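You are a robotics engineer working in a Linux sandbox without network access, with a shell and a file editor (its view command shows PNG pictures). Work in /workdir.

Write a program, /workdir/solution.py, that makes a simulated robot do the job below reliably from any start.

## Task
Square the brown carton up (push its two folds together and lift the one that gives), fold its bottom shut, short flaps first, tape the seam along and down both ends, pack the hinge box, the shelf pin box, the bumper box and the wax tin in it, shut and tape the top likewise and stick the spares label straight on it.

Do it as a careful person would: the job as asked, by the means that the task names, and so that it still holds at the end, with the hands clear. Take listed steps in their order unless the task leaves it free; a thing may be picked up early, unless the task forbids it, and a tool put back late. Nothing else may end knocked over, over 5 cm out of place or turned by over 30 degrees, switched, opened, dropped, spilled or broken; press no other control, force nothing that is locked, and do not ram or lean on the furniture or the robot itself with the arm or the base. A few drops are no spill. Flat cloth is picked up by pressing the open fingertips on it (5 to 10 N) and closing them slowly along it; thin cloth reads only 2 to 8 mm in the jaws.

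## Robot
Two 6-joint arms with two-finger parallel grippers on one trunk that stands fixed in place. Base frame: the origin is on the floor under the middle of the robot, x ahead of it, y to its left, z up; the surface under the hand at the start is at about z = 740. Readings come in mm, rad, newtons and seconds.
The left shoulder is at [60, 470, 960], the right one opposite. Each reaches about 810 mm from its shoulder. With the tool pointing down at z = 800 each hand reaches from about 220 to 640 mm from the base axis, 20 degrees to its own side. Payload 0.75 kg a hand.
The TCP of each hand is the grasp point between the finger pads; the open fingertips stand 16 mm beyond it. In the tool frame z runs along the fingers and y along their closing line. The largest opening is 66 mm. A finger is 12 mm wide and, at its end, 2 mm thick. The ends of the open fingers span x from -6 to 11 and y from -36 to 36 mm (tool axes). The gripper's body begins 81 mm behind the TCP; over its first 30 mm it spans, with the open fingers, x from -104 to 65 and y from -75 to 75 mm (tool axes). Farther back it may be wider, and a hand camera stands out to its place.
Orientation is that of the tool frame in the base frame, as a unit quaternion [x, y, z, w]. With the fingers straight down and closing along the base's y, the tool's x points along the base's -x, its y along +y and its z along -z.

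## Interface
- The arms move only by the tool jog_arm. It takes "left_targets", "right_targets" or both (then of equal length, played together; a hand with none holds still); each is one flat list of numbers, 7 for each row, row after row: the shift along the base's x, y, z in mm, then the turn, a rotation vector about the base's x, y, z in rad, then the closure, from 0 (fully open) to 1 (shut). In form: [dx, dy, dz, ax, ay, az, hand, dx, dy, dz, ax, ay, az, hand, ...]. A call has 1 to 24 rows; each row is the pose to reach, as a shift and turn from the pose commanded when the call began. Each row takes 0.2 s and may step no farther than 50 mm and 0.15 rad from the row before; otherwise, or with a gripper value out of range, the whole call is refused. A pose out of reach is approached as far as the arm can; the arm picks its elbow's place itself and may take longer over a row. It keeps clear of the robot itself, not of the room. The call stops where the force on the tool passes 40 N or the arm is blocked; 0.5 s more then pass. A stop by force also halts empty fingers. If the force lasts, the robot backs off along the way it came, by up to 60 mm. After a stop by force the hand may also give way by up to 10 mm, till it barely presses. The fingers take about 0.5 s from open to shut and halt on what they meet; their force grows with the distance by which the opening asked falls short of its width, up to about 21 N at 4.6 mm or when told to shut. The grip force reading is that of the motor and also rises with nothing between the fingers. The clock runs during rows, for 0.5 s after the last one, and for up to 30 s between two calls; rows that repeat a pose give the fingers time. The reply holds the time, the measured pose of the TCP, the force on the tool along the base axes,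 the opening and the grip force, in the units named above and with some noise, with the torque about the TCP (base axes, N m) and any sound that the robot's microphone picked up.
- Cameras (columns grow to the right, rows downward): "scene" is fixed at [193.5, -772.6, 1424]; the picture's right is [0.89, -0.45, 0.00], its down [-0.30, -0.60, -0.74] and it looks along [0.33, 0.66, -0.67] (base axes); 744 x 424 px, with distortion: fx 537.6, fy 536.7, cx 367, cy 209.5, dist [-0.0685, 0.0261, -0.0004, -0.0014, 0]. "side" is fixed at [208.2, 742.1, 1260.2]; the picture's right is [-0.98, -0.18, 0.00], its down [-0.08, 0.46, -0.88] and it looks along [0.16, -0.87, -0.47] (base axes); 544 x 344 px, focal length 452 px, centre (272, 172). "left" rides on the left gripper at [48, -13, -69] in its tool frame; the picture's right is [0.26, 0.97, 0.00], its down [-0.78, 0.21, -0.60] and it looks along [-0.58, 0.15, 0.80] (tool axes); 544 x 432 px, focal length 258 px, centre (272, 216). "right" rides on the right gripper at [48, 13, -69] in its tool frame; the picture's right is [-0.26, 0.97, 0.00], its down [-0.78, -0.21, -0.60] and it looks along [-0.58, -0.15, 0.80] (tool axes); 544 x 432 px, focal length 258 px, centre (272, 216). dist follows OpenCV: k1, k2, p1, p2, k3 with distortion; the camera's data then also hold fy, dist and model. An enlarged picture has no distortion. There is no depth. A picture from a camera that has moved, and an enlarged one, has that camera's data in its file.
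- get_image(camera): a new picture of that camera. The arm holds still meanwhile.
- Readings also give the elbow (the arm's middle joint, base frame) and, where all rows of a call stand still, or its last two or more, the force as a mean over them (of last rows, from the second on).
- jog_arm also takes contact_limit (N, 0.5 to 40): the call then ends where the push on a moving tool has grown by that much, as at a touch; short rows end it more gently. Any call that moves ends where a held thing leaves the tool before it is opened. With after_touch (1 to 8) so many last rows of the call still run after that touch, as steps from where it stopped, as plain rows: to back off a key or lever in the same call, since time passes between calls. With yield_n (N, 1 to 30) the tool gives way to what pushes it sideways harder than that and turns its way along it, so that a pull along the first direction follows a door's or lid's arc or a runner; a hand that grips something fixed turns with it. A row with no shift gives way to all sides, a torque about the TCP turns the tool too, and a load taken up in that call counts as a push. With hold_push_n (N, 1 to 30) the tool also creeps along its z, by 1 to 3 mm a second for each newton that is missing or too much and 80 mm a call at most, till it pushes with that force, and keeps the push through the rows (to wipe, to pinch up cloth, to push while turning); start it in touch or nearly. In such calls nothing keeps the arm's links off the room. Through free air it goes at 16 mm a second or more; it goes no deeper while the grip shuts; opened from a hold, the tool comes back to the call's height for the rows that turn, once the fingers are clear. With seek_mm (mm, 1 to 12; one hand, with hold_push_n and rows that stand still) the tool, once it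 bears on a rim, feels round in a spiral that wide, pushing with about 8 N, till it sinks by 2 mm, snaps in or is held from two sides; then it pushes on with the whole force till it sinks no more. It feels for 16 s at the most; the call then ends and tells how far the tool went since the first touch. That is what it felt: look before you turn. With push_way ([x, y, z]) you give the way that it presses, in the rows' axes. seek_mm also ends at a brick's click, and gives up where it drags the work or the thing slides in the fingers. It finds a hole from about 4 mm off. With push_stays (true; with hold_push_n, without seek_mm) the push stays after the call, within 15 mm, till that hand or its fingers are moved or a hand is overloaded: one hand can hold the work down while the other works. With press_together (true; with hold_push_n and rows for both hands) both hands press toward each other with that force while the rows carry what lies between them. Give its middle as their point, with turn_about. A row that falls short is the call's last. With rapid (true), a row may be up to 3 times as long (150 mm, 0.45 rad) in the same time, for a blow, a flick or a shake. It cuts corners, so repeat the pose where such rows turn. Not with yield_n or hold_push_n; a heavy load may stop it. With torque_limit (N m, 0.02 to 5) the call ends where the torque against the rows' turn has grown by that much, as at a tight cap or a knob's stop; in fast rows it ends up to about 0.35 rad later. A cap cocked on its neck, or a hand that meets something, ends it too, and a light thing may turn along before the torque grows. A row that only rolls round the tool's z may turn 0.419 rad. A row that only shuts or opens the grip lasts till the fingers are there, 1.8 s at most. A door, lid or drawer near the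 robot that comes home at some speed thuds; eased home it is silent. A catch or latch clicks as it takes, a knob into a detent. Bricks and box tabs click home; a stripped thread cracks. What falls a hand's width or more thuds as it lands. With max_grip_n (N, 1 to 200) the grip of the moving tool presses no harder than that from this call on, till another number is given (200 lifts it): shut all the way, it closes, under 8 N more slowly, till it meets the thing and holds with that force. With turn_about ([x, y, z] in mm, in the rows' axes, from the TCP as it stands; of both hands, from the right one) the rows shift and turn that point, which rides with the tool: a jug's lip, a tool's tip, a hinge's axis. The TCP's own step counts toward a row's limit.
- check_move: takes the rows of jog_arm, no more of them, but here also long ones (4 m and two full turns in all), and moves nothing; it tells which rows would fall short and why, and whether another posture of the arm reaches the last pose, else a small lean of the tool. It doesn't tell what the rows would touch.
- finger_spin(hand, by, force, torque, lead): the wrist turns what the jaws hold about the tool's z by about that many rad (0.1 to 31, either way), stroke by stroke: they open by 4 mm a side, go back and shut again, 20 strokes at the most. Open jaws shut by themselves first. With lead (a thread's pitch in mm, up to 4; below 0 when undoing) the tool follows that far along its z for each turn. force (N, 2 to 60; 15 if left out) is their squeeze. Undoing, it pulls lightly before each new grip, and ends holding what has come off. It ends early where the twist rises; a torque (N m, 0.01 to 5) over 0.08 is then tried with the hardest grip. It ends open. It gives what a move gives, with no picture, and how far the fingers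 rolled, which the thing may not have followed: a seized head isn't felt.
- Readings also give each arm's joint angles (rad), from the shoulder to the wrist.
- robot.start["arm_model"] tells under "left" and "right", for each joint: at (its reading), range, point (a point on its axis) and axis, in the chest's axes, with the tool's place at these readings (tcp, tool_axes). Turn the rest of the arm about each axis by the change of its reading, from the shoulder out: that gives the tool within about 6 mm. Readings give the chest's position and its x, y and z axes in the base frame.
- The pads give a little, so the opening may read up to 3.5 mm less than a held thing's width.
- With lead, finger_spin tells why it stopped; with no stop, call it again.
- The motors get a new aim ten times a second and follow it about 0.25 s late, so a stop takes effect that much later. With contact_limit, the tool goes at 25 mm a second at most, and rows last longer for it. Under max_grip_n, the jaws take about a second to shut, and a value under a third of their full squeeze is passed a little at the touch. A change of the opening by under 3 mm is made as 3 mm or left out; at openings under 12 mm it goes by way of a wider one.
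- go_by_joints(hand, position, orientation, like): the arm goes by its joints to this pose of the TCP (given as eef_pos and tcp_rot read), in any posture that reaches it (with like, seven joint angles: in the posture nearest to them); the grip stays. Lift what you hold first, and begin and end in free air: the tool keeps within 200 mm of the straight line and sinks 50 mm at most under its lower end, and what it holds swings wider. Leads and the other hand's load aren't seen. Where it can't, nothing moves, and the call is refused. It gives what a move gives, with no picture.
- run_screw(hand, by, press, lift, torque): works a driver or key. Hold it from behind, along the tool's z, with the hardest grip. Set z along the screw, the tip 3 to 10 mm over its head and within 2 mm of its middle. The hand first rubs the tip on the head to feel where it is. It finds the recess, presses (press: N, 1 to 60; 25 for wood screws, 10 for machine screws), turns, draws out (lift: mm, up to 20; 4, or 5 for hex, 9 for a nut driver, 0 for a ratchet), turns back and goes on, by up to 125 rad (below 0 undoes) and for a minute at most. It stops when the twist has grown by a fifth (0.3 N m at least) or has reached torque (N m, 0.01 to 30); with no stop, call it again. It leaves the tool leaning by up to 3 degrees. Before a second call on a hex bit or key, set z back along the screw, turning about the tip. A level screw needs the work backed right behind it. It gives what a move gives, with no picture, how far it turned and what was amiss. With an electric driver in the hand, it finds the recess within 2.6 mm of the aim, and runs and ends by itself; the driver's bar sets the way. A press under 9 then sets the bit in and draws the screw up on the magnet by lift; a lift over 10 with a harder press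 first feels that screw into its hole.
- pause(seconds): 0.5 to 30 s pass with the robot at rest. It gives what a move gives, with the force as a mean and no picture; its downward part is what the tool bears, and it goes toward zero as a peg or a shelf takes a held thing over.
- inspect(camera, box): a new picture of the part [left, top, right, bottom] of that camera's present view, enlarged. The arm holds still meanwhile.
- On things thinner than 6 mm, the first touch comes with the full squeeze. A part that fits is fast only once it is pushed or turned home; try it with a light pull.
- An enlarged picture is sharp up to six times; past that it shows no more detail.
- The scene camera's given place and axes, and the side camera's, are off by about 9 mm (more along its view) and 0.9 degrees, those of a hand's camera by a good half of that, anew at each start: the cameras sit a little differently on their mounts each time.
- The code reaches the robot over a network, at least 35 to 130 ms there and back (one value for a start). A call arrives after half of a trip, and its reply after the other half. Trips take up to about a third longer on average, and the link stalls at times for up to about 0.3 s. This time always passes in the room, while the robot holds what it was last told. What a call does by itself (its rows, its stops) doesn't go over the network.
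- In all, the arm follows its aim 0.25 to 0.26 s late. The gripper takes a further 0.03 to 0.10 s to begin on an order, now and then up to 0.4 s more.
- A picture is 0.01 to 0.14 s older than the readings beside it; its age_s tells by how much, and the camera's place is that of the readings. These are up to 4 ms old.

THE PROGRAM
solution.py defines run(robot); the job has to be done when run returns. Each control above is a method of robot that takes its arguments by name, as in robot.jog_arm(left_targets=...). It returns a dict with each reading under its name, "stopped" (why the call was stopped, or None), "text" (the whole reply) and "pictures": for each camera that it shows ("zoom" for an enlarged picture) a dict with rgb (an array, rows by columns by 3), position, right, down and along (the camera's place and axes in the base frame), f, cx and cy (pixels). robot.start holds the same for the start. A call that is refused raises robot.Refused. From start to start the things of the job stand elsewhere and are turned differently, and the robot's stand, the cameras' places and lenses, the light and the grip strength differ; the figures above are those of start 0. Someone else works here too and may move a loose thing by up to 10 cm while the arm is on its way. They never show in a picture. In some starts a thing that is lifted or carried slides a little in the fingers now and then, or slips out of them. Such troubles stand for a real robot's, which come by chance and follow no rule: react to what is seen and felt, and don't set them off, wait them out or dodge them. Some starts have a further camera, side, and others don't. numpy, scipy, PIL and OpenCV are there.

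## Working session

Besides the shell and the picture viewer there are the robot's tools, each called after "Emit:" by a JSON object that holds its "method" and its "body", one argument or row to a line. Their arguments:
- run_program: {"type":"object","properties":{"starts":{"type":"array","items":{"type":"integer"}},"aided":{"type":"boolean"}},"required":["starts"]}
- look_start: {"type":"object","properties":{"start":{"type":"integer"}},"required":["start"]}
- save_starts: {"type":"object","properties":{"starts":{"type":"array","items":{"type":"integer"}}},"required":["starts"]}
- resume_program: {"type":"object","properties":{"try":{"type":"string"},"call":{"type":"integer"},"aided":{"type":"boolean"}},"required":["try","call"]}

Start 0 reads:
clock: 0.0
left_eef_pos: [261.2, 125.3, 1076.1]
left_tcp_rot: [0.002, 1.0, 0.009, -0.005]
left_wrist_force: [0.0, 0.8, -0.1]
left_wrist_torque: [0.02, -0.02, 0.01]
left_opening: 65.9
left_grasp_force: 0.0
left_joint angles: [1.042, 0.154, 0.0, 1.323, 0.002, 1.686, 1.037]
left_elbow: [113.0, 380.1, 1246.9]
right_eef_pos: [373.8, -184.2, 997.8]
right_tcp_rot: [-0.002, 1.0, -0.007, -0.009]
right_wrist_force: [0.9, -0.9, -0.3]
right_wrist_torque: [0.01, 0.0, 0.0]
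right_opening: 65.9
right_grasp_force: 0.0
right_joint angles: [0.738, 0.248, 0.0, 1.452, 0.002, 1.463, 0.733]
right_elbow: [157.1, -382.1, 1236.2]
chest position: [0.1, -0.1, 960.0]
chest axes: [[1.0, 0.0, 0.0], [0.0, 1.0, 0.0], [0.0, 0.0, 1.0]]
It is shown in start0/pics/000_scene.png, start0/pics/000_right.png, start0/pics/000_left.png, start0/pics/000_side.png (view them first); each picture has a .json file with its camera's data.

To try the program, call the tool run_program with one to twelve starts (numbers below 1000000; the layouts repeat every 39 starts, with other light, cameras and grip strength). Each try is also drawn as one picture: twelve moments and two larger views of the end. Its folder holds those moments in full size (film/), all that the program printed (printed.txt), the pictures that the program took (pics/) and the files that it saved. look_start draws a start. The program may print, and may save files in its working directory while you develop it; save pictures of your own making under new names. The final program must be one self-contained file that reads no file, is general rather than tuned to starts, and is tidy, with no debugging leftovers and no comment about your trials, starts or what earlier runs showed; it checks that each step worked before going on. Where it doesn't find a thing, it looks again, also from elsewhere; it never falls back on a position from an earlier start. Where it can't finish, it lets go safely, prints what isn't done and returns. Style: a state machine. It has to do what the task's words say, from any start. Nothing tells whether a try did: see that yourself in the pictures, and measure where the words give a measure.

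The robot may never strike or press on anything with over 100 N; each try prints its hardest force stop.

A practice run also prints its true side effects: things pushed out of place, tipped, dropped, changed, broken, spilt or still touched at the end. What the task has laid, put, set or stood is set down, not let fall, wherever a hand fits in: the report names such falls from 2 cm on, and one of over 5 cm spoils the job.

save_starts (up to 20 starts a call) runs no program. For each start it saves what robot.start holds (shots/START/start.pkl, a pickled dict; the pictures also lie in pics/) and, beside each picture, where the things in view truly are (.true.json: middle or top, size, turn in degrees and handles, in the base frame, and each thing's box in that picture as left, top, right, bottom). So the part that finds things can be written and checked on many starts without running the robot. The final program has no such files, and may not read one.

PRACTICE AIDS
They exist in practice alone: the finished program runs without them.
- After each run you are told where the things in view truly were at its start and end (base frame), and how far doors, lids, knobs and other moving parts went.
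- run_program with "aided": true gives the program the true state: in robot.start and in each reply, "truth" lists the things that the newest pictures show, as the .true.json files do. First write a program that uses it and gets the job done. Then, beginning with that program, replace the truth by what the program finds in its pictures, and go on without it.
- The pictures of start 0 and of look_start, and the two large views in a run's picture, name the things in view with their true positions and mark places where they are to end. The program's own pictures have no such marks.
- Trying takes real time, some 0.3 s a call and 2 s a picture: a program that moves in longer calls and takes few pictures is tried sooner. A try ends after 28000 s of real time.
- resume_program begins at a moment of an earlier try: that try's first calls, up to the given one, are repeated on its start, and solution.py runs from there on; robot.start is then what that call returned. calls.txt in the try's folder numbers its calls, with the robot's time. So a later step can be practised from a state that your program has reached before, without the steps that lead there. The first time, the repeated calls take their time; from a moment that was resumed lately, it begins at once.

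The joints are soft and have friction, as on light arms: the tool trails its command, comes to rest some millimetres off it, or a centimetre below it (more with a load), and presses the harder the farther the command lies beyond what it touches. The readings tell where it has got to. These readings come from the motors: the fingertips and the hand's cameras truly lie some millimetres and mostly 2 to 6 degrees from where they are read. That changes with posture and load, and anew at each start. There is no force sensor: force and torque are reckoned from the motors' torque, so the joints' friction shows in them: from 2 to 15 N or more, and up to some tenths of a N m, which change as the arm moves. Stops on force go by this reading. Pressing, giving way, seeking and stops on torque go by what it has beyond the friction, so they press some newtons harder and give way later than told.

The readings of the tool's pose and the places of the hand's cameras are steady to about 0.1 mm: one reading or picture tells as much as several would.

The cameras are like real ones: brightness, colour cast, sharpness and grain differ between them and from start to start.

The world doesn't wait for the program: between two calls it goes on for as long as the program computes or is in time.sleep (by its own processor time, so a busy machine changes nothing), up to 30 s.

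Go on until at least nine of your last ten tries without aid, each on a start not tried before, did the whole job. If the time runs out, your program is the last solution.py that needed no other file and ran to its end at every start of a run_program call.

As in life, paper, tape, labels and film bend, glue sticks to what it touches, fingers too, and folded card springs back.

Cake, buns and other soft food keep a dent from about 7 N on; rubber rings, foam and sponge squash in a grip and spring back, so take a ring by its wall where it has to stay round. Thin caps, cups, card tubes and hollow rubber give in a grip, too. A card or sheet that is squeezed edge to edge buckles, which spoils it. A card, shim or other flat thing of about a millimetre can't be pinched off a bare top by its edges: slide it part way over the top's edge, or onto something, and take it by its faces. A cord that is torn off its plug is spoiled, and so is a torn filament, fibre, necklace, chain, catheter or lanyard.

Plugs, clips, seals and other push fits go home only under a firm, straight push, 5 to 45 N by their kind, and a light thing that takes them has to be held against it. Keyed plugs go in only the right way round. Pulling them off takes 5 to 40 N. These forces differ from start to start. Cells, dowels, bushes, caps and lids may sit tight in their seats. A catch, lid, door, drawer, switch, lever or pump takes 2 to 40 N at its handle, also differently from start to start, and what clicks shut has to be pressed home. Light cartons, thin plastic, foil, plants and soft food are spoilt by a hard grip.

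```bash
cd /workdir; ls -laR . | head -50; cat start0/pics/*.json; nproc; free -g; python3 -V
```

```text
.:
total 16
drwxr-xr-x  4 agent agent 4096 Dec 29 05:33 .
drwxr-xr-x 22 root  root  4096 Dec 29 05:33 ..
drwxr-xr-x  2 agent agent 4096 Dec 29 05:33 pics
drwxr-xr-x  3 agent agent 4096 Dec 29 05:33 start0

./pics:
total 8
drwxr-xr-x 2 agent agent 4096 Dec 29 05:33 .
drwxr-xr-x 4 agent agent 4096 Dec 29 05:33 ..

./start0:
total 12
drwxr-xr-x 3 agent agent 4096 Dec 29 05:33 .
drwxr-xr-x 4 agent agent 4096 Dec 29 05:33 ..
drwxr-xr-x 2 agent agent 4096 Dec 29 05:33 pics

./start0/pics:
total 1408
drwxr-xr-x 2 agent agent   4096 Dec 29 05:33 .
drwxr-xr-x 3 agent agent   4096 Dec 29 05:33 ..
-rw-r--r-- 1 agent agent    195 Jan  1  1970 000_left.json
-rw-r--r-- 1 agent agent 318534 Jan  1  1970 000_left.png
-rw-r--r-- 1 agent agent    197 Jan  1  1970 000_right.json
-rw-r--r-- 1 agent agent 312660 Jan  1  1970 000_right.png
-rw-r--r-- 1 agent agent    275 Jan  1  1970 000_scene.json
-rw-r--r-- 1 agent agent 457047 Jan  1  1970 000_scene.png
-rw-r--r-- 1 agent agent    195 Jan  1  1970 000_side.json
-rw-r--r-- 1 agent agent 320746 Jan  1  1970 000_side.png
{"position": [214.9, 111.1, 1145.1], "right": [-0.2523, 0.9674, 0.0187], "down": [0.7834, 0.1929, 0.5908], "along": [0.568, 0.1637, -0.8066], "f": 257.8, "cx": 272.0, "cy": 216.0, "age_s": 0.017}{"position": [327.1, -171.0, 1067.9], "right": [0.2524, 0.9674, -0.0188], "down": [0.7866, -0.1939, 0.5861], "along": [0.5635, -0.1627, -0.81], "f": 257.8, "cx": 272.0, "cy": 216.0, "age_s": 0.017}{"position": [193.5, -772.6, 1424.0], "right": [0.894, -0.4481, 0.0], "down": [-0.3004, -0.5994, -0.7419], "along": [0.3324, 0.6633, -0.6705], "f": 537.6, "cx": 367.0, "cy": 209.5, "fy": 536.7, "dist": [-0.0685, 0.0261, -0.0004, -0.0014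, 0], "model": "radial", "age_s": 0.03}{"position": [208.2, 742.1, 1260.2], "right": [-0.984, -0.1782, 0.0], "down": [-0.0836, 0.4617, -0.8831], "along": [0.1574, -0.869, -0.4692], "f": 451.8, "cx": 272.0, "cy": 172.0, "age_s": 0.031}2
               total        used        free      shared  buff/cache   available
Mem:               3           0           3           0           0           3
Swap:              0           0           0
Python 3.13.15
```

View /workdir/start0/pics/000_scene.png

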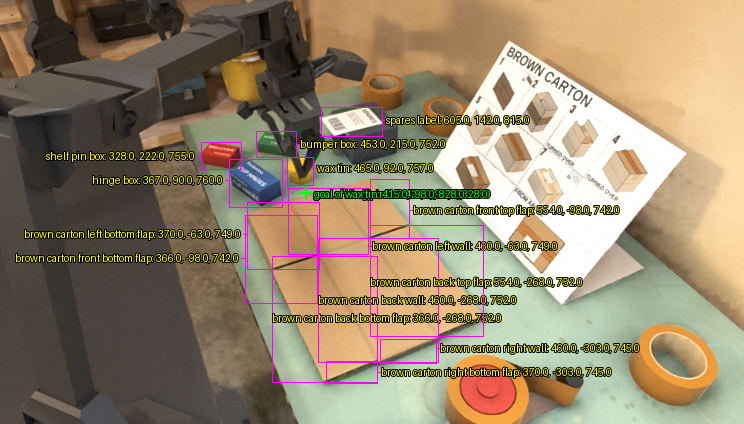

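View /workdir/start0/pics/000_right.png

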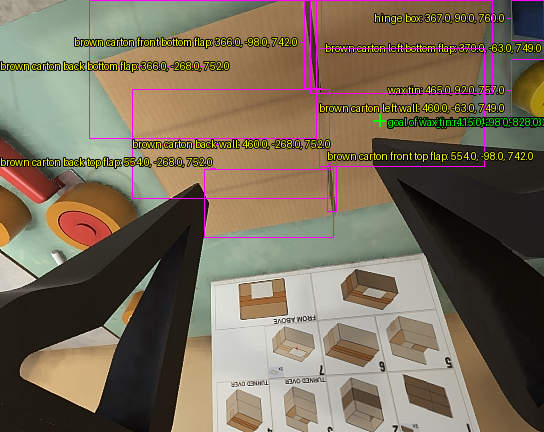

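View /workdir/start0/pics/000_left.png

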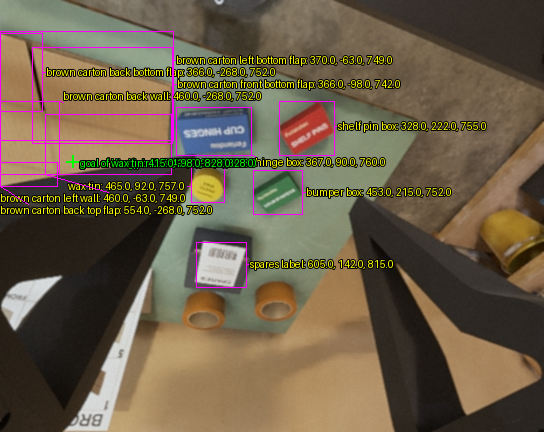

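View /workdir/start0/pics/000_side.png

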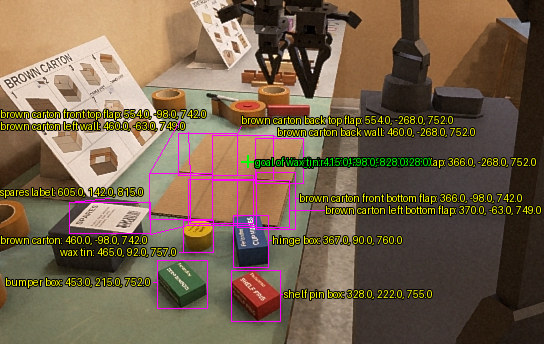

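Emit:
{"method": "save_starts", "body": {
  "starts": [0,1,2,3,4,5,6,7,8,9,10,11,12,13,14,15,16,17,18,19]
}}

```text
shots/0: start.pkl, pics/000_scene.true.json, pics/000_right.true.json, pics/000_left.true.json, pics/000_side.true.json
shots/1: start.pkl, pics/000_scene.true.json, pics/000_right.true.json, pics/000_left.true.json, pics/000_side.true.json
shots/2: start.pkl, pics/000_scene.true.json, pics/000_right.true.json, pics/000_left.true.json, pics/000_side.true.json
shots/3: start.pkl, pics/000_scene.true.json, pics/000_right.true.json, pics/000_left.true.json, pics/000_side.true.json
shots/4: start.pkl, pics/000_scene.true.json, pics/000_right.true.json, pics/000_left.true.json, pics/000_side.true.json
shots/5: start.pkl, pics/000_scene.true.json, pics/000_right.true.json, pics/000_left.true.json, pics/000_side.true.json
shots/6: start.pkl, pics/000_scene.true.json, pics/000_right.true.json, pics/000_left.true.json, pics/000_side.true.json
shots/7: start.pkl, pics/000_scene.true.json, pics/000_right.true.json, pics/000_left.true.json, pics/000_side.true.json
shots/8: start.pkl, pics/000_scene.true.json, pics/000_right.true.json, pics/000_left.true.json, pics/000_side.true.json
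shots/9: start.pkl, pics/000_scene.true.json, pics/000_right.true.json, pics/000_left.true.json, pics/000_side.true.json
shots/10: start.pkl, pics/000_scene.true.json, pics/000_right.true.json, pics/000_left.true.json, pics/000_side.true.json
shots/11: start.pkl, pics/000_scene.true.json, pics/000_right.true.json, pics/000_left.true.json, pics/000_side.true.json
shots/12: start.pkl, pics/000_scene.true.json, pics/000_right.true.json, pics/000_left.true.json, pics/000_side.true.json
shots/13: start.pkl, pics/000_scene.true.json, pics/000_right.true.json, pics/000_left.true.json, pics/000_side.true.json
shots/14: start.pkl, pics/000_scene.true.json, pics/000_right.true.json, pics/000_left.true.json, pics/000_side.true.json
shots/15: start.pkl, pics/000_scene.true.json, pics/000_right.true.json, pics/000_left.true.json, pics/000_side.true.json
shots/16: start.pkl, pics/000_scene.true.json, pics/000_right.true.json, pics/000_left.true.json, pics/000_side.true.json
shots/17: start.pkl, pics/000_scene.true.json, pics/000_right.true.json, pics/000_left.true.json, pics/000_side.true.json
shots/18: start.pkl, pics/000_scene.true.json, pics/000_right.true.json, pics/000_left.true.json, pics/000_side.true.json
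shots/19: start.pkl, pics/000_scene.true.json, pics/000_right.true.json, pics/000_left.true.json, pics/000_side.true.json
```

Emit:
{"method": "save_starts", "body": {
  "starts": [20,21,22,23,24,25,26,27,28,29,30,31,32,33,34,35,36,37,38,39]
}}

```text
shots/20: start.pkl, pics/000_scene.true.json, pics/000_right.true.json, pics/000_left.true.json, pics/000_side.true.json
shots/21: start.pkl, pics/000_scene.true.json, pics/000_right.true.json, pics/000_left.true.json, pics/000_side.true.json
shots/22: start.pkl, pics/000_scene.true.json, pics/000_right.true.json, pics/000_left.true.json, pics/000_side.true.json
shots/23: start.pkl, pics/000_scene.true.json, pics/000_right.true.json, pics/000_left.true.json, pics/000_side.true.json
shots/24: start.pkl, pics/000_scene.true.json, pics/000_right.true.json, pics/000_left.true.json, pics/000_side.true.json
shots/25: start.pkl, pics/000_scene.true.json, pics/000_right.true.json, pics/000_left.true.json, pics/000_side.true.json
shots/26: start.pkl, pics/000_scene.true.json, pics/000_right.true.json, pics/000_left.true.json, pics/000_side.true.json
shots/27: start.pkl, pics/000_scene.true.json, pics/000_right.true.json, pics/000_left.true.json, pics/000_side.true.json
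shots/28: start.pkl, pics/000_scene.true.json, pics/000_right.true.json, pics/000_left.true.json, pics/000_side.true.json
shots/29: start.pkl, pics/000_scene.true.json, pics/000_right.true.json, pics/000_left.true.json, pics/000_side.true.json
shots/30: start.pkl, pics/000_scene.true.json, pics/000_right.true.json, pics/000_left.true.json, pics/000_side.true.json
shots/31: start.pkl, pics/000_scene.true.json, pics/000_right.true.json, pics/000_left.true.json, pics/000_side.true.json
shots/32: start.pkl, pics/000_scene.true.json, pics/000_right.true.json, pics/000_left.true.json, pics/000_side.true.json
shots/33: start.pkl, pics/000_scene.true.json, pics/000_right.true.json, pics/000_left.true.json, pics/000_side.true.json
shots/34: start.pkl, pics/000_scene.true.json, pics/000_right.true.json, pics/000_left.true.json, pics/000_side.true.json
shots/35: start.pkl, pics/000_scene.true.json, pics/000_right.true.json, pics/000_left.true.json, pics/000_side.true.json
shots/36: start.pkl, pics/000_scene.true.json, pics/000_right.true.json, pics/000_left.true.json, pics/000_side.true.json
shots/37: start.pkl, pics/000_scene.true.json, pics/000_right.true.json, pics/000_left.true.json, pics/000_side.true.json
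shots/38: start.pkl, pics/000_scene.true.json, pics/000_right.true.json, pics/000_left.true.json, pics/000_side.true.json
shots/39: start.pkl, pics/000_scene.true.json, pics/000_right.true.json, pics/000_left.true.json, pics/000_side.true.json
```

```bash
cd /workdir; ls -R shots/0; cat shots/0/pics/000_scene.true.json; echo; python3 -c "
import pickle
d=pickle.load(open('shots/0/start.pkl','rb'))
for k,v in d.items():
    if k=='pictures':
        for c,p in v.items(): print(c,{a:(b if a!='rgb' else b.shape) for a,b in p.items()})
    else: print(k,':',v)
"
```

```text
shots/0:
pics
start.pkl

shots/0/pics:
000_left.json
000_left.png
000_left.true.json
000_right.json
000_right.png
000_right.true.json
000_scene.json
000_scene.png
000_scene.true.json
000_side.json
000_side.png
000_side.true.json
{"time_s": 0.0, "things": [{"name": "brown carton", "centre": [460.0, -98.0, 742.0], "size": [240.0, 101.0, 4.0], "yaw": -90.0, "tilt": 0, "foot_top_z": [740.0, 743.0]}, {"name": "hinge box", "centre": [367.0, 90.0, 760.0], "size": [100.0, 52.0, 40.0], "yaw": -70.0, "tilt": 0, "foot_top_z": [740.0, 780.0], "box": [229, 159, 282, 207]}, {"name": "brown carton inside", "top": [415.0, -98.0, 828.0], "size": [228.0, 158.0], "yaw": -90.0}, {"name": "shelf pin box", "centre": [328.0, 222.0, 755.0], "size": [70.0, 45.0, 30.0], "yaw": 138.0, "tilt": 0, "foot_top_z": [740.0, 770.0], "box": [201, 142, 241, 169]}, {"name": "bumper box", "centre": [453.0, 215.0, 752.0], "size": [75.0, 48.0, 25.0], "yaw": 140.0, "tilt": 0, "foot_top_z": [740.0, 765.0], "box": [256, 131, 296, 157]}, {"name": "wax tin", "centre": [465.0, 92.0, 757.0], "size": [54.0, 54.0, 34.0], "yaw": -99.0, "tilt": 0, "foot_top_z": [740.0, 774.0], "box": [287, 157, 313, 185]}, {"name": "spares label", "centre": [605.0, 142.0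, 815.0], "size": [76.0, 114.0, 0.0], "yaw": -90.0, "tilt": 0, "foot_top_z": [814.0, 816.0], "box": [321, 107, 382, 136]}, {"name": "brown carton back bottom flap", "centre": [366.0, -268.0, 752.0], "handles": [[331.0, -307.0, 752.0]], "moves": "turns", "axis": [0.0, -1.0, 0.0], "pivot": [409.0, -268.0, 752.0], "now": 0.0, "shut_open": [90.0, 0.0], "box": [272, 256, 377, 382]}, {"name": "brown carton front bottom flap", "centre": [366.0, -98.0, 742.0], "handles": [[331.0, -59.0, 742.0]], "moves": "turns", "axis": [0.0, 1.0, 0.0], "pivot": [409.0, -98.0, 742.0], "now": 0.0, "shut_open": [90.0, 0.0], "box": [245, 215, 317, 303]}, {"name": "brown carton back wall", "centre": [460.0, -268.0, 752.0], "moves": "turns", "axis": [-1.0, 0.0, 0.0], "pivot": [460.0, -388.0, 750.0], "now": 178.0, "shut_open": [90.0, 0.0], "box": [318, 238, 438, 362]}, {"name": "brown carton left bottom flap", "centre": [370.0, -63.0, 749.0], "handles": [[335.0, -90.0, 750.0]], "moves": "turns", "axis": [0.0, -1.0, 0.03], "pivot": [413.0, -63.0, 749.0], "now": 0.0, "shut_open": [90.0, 0.0], "box": [247, 202, 319, 269]}, {"name": "brown carton right bottom flap", "centre": [370.0, -303.0, 745.0], "handles": [[335.0, -276.0, 744.0]], "moves": "turns", "axis": [0.0, 1.0, -0.03], "pivot": [413.0, -303.0, 745.0], "now": -0.0, "shut_open": [90.0, 0.0], "box": [326, 361, 377, 383]}, {"name": "brown carton left wall", "centre": [460.0, -63.0, 749.0], "moves": "turns", "axis": [-1.0, 0.0, 0.0], "pivot": [460.0, -148.0, 750.0], "now": 2.0, "shut_open": [90.0, 0.0], "box": [288, 188, 368, 254]}, {"name": "brown carton right wall", "centre": [460.0, -303.0, 745.0], "moves": "turns", "axis": [-1.0, 0.0, 0.0], "pivot": [460.0, -218.0, 743.0], "now": 2.0, "shut_open": [90.0, 0.0], "box": [380, 339, 436, 363]}, {"name":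 "brown carton back top flap", "centre": [554.0, -268.0, 752.0], "handles": [[589.0, -268.0, 752.0]], "moves": "turns", "axis": [0.0, 1.0, 0.0], "pivot": [511.0, -268.0, 752.0], "now": 0.0, "shut_open": [90.0, 0.0], "box": [370, 225, 483, 336]}, {"name": "brown carton front top flap", "centre": [554.0, -98.0, 742.0], "handles": [[589.0, -98.0, 742.0]], "moves": "turns", "axis": [0.0, -1.0, 0.0], "pivot": [511.0, -98.0, 742.0], "now": 0.0, "shut_open": [90.0, 0.0], "box": [370, 179, 409, 238]}]}
stopped : None
text : clock: 0.0
left_eef_pos: [261.2, 125.3, 1076.1]
left_tcp_rot: [0.002, 1.0, 0.009, -0.005]
left_wrist_force: [0.0, 0.8, -0.1]
left_wrist_torque: [0.02, -0.02, 0.01]
left_opening: 65.9
left_grasp_force: 0.0
left_joint angles: [1.042, 0.154, 0.0, 1.323, 0.002, 1.686, 1.037]
left_elbow: [113.0, 380.1, 1246.9]
right_eef_pos: [373.8, -184.2, 997.8]
right_tcp_rot: [-0.002, 1.0, -0.007, -0.009]
right_wrist_force: [0.9, -0.9, -0.3]
right_wrist_torque: [0.01, 0.0, 0.0]
right_opening: 65.9
right_grasp_force: 0.0
right_joint angles: [0.738, 0.248, 0.0, 1.452, 0.002, 1.463, 0.733]
right_elbow: [157.1, -382.1, 1236.2]
chest position: [0.1, -0.1, 960.0]
chest axes: [[1.0, 0.0, 0.0], [0.0, 1.0, 0.0], [0.0, 0.0, 1.0]]
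clock : 0.0
left_eef_pos : [261.2, 125.3, 1076.1]
left_tcp_rot : [0.002, 1.0, 0.009, -0.005]
left_wrist_force : [0.0, 0.8, -0.1]
left_wrist_torque : [0.02, -0.02, 0.01]
left_opening : 65.9
left_grasp_force : 0.0
left_joint angles : [1.042, 0.154, 0.0, 1.323, 0.002, 1.686, 1.037]
left_elbow : [113.0, 380.1, 1246.9]
right_eef_pos : [373.8, -184.2, 997.8]
right_tcp_rot : [-0.002, 1.0, -0.007, -0.009]
right_wrist_force : [0.9, -0.9, -0.3]
right_wrist_torque : [0.01, 0.0, 0.0]
right_opening : 65.9
right_grasp_force : 0.0
right_joint angles : [0.738, 0.248, 0.0, 1.452, 0.002, 1.463, 0.733]
right_elbow : [157.1, -382.1, 1236.2]
chest position : [0.1, -0.1, 960.0]
chest axes : [[1.0, 0.0, 0.0], [0.0, 1.0, 0.0], [0.0, 0.0, 1.0]]
scene {'position': array([ 193.5, -772.6, 1424. ]), 'right': array([ 0.894 , -0.4481,  0.    ]), 'down': array([-0.3004, -0.5994, -0.7419]), 'along': array([ 0.3324,  0.6633, -0.6705]), 'f': 537.6, 'cx': 367.0, 'cy': 209.5, 'fy': 536.7, 'dist': array([-0.0685,  0.0261, -0.0004, -0.0014,  0.    ]), 'model': 'radial', 'age_s': 0.03, 'rgb': (424, 744, 3)}
right {'position': array([ 327.1, -171. , 1067.9]), 'right': array([ 0.2524,  0.9674, -0.0188]), 'down': array([ 0.7866, -0.1939,  0.5861]), 'along': array([ 0.5635, -0.1627, -0.81  ]), 'f': 257.8, 'cx': 272.0, 'cy': 216.0, 'age_s': 0.017, 'rgb': (432, 544, 3)}
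left {'position': array([ 214.9,  111.1, 1145.1]), 'right': array([-0.2523,  0.9674,  0.0187]), 'down': array([0.7834, 0.1929, 0.5908]), 'along': array([ 0.568 ,  0.1637, -0.8066]), 'f': 257.8, 'cx': 272.0, 'cy': 216.0, 'age_s': 0.017, 'rgb': (432, 544, 3)}
side {'position': array([ 208.2,  742.1, 1260.2]), 'right': array([-0.984 , -0.1782,  0.    ]), 'down': array([-0.0836,  0.4617, -0.8831]), 'along': array([ 0.1574, -0.869 , -0.4692]), 'f': 451.8, 'cx': 272.0, 'cy': 172.0, 'age_s': 0.031, 'rgb': (344, 544, 3)}
arm_model : {'left': {'at': [1.04179, 0.15307, 0.0, 1.32331, 0.00122, 1.68651, 1.0376], 'range': [[-3.05433, 3.05433], [-1.81514, 1.22173], [0.0, 0.0], [0.03491, 3.10669], [-3.05433, 3.05433], [-1.8326, 2.19911], [-3.05433, 3.05433]], 'point': [[60.0, 470.0, -48.0], [60.0, 470.0, 0.0], [60.0, 470.0, 0.0], [112.8, 379.7, 287.4], [213.2, 207.8, 306.3], [263.5, 121.9, 315.7], [262.3, 123.7, 211.0]], 'axis': [[0.0, 0.0, -1.0], [0.8633, 0.5046, 0.0], [0.0, 0.0, 0.0], [0.8633, 0.5046, 0.0], [-0.5024, 0.8595, -0.0944], [0.8634, 0.5045, -0.0013], [0.0118, -0.0176, 0.9998]], 'slides': [False, False, False, False, False, False, False], 'tcp': [261.2, 125.4, 116.0], 'tool_axes': [[-0.9999, 0.0035, 0.0111], [0.0037, 0.9998, 0.0176], [-0.011, 0.0176, -0.9998]]}, 'right': {'at': [0.73793, 0.24784, 0.0, 1.45264, 0.00175, 1.46293, 0.73374], 'range': [[-3.05433, 3.05433], [-1.81514, 1.22173], [0.0, 0.0], [0.03491, 3.10669], [-3.05433, 3.05433], [-1.8326, 2.19911], [-3.05433, 3.05433]], 'point': [[60.0, -470.0, -48.1], [60.0, -470.0, 0.0], [60.0, -470.0, 0.0], [157.2, -381.6, 276.2], [303.9, -248.2, 250.3], [377.3, -181.5, 237.4], [375.4, -182.9, 132.7]], 'axis': [[0.0, 0.0, 1.0], [-0.6728, 0.7398, 0.0], [0.0, 0.0, 0.0], [-0.6728, 0.7398, 0.0], [0.7336, 0.6671, -0.1294], [-0.6726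, 0.74, 0.0017], [-0.0174, -0.0135, -0.9998]], 'slides': [False, False, False, False, False, False, False], 'tcp': [373.9, -184.2, 37.7], 'tool_axes': [[-0.9999, -0.0031, 0.0166], [-0.0034, 0.9999, -0.0135], [-0.0166, -0.0135, -0.9998]]}}
```

```bash
cd /workdir; mkdir -p v; cat > mont.py <<'E'
import sys
from PIL import Image, ImageDraw
def mont(files,out,cols,scale=1.0,labels=None):
    ims=[Image.open(f).convert('RGB') for f in files]
    ims=[i.resize((int(i.width*scale),int(i.height*scale)),Image.LANCZOS) for i in ims]
    w=max(i.width for i in ims);h=max(i.height for i in ims)
    rows=(len(ims)+cols-1)//cols
    M=Image.new('RGB',(w*cols,h*rows))
    d=ImageDraw.Draw(M)
    for k,i in enumerate(ims):
        M.paste(i,((k%cols)*w,(k//cols)*h))
        t=labels[k] if labels else files[k][-28:]
        d.rectangle([(k%cols)*w,(k//cols)*h,(k%cols)*w+7*len(t),(k//cols)*h+12],fill=(0,0,0))
        d.text(((k%cols)*w+2,(k//cols)*h),t,fill=(255,255,0))
    M.save(out)
if __name__=='__main__':
    mont(sys.argv[4:],sys.argv[1],int(sys.argv[2]),float(sys.argv[3]))
E
python3 mont.py v/a.png 3 0.9 shots/{0,1,2,3,4,5,6,7,8,9,10,11}/pics/000_scene.png
python3 - <<'E'
import json,glob
for s in range(40):
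    th={}
    for f in glob.glob(f'shots/{s}/pics/*.true.json'):
        for t in json.load(open(f))['things']: th[t['name']]=t
    def g(n):
        t=th.get(n)
        return (t['centre'],t.get('yaw')) if t else None
    print(s, th['brown carton']['size'],g('brown carton'),'lab',g('spares label'), 'side' if glob.glob(f'shots/{s}/pics/000_side.png') else '')
    print('     ',[(g(n),th[n]['size']) for n in ['hinge box','shelf pin box','bumper box','wax tin'] if n in th])
    ex=[n for n in th if not n.startswith('brown carton') and n not in ['hinge box','shelf pin box','bumper box','wax tin','spares label']]
    if ex: print(ex)
E
```

```text
0 [240.0, 101.0, 4.0] ([460.0, -98.0, 742.0], -90.0) lab ([605.0, 142.0, 815.0], -90.0) side
      [(([367.0, 90.0, 760.0], -70.0), [100.0, 52.0, 40.0]), (([328.0, 222.0, 755.0], 138.0), [70.0, 45.0, 30.0]), (([453.0, 215.0, 752.0], 140.0), [75.0, 48.0, 25.0]), (([465.0, 92.0, 757.0], -99.0), [54.0, 54.0, 34.0])]
1 [240.0, 101.0, 4.0] ([360.0, -198.0, 742.0], -90.0) lab ([505.0, 42.0, 815.0], -90.0) side
      [(([242.0, 10.0, 760.0], -20.0), [100.0, 52.0, 40.0]), (([314.0, 146.0, 755.0], 64.0), [70.0, 45.0, 30.0]), (([390.0, 137.0, 752.0], -93.0), [75.0, 48.0, 25.0]), (([407.0, 29.0, 757.0], -56.0), [54.0, 54.0, 34.0])]
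2 [240.0, 101.0, 4.0] ([419.0, -139.0, 742.0], -77.0) lab ([640.0, 169.0, 815.0], -120.0) side
      [(([356.0, 101.0, 760.0], -36.0), [100.0, 52.0, 40.0]), (([408.0, 271.0, 755.0], -176.0), [70.0, 45.0, 30.0]), (([515.0, 187.0, 752.0], 70.0), [75.0, 48.0, 25.0]), (([481.0, 90.0, 757.0], 81.0), [54.0, 54.0, 34.0])]
3 [240.0, 101.0, 4.0] ([421.0, -256.0, 742.0], -76.0) lab ([538.0, 77.0, 815.0], -98.0) side
      [(([329.0, -60.0, 760.0], -24.0), [100.0, 52.0, 40.0]), (([424.0, 85.0, 755.0], -63.0), [70.0, 45.0, 30.0]), (([295.0, 124.0, 752.0], 116.0), [75.0, 48.0, 25.0]), (([443.0, -11.0, 757.0], -98.0), [54.0, 54.0, 34.0])]Traceback (most recent call last):
  File "<stdin>", line 9, in <module>
KeyError: 'brown carton'
```

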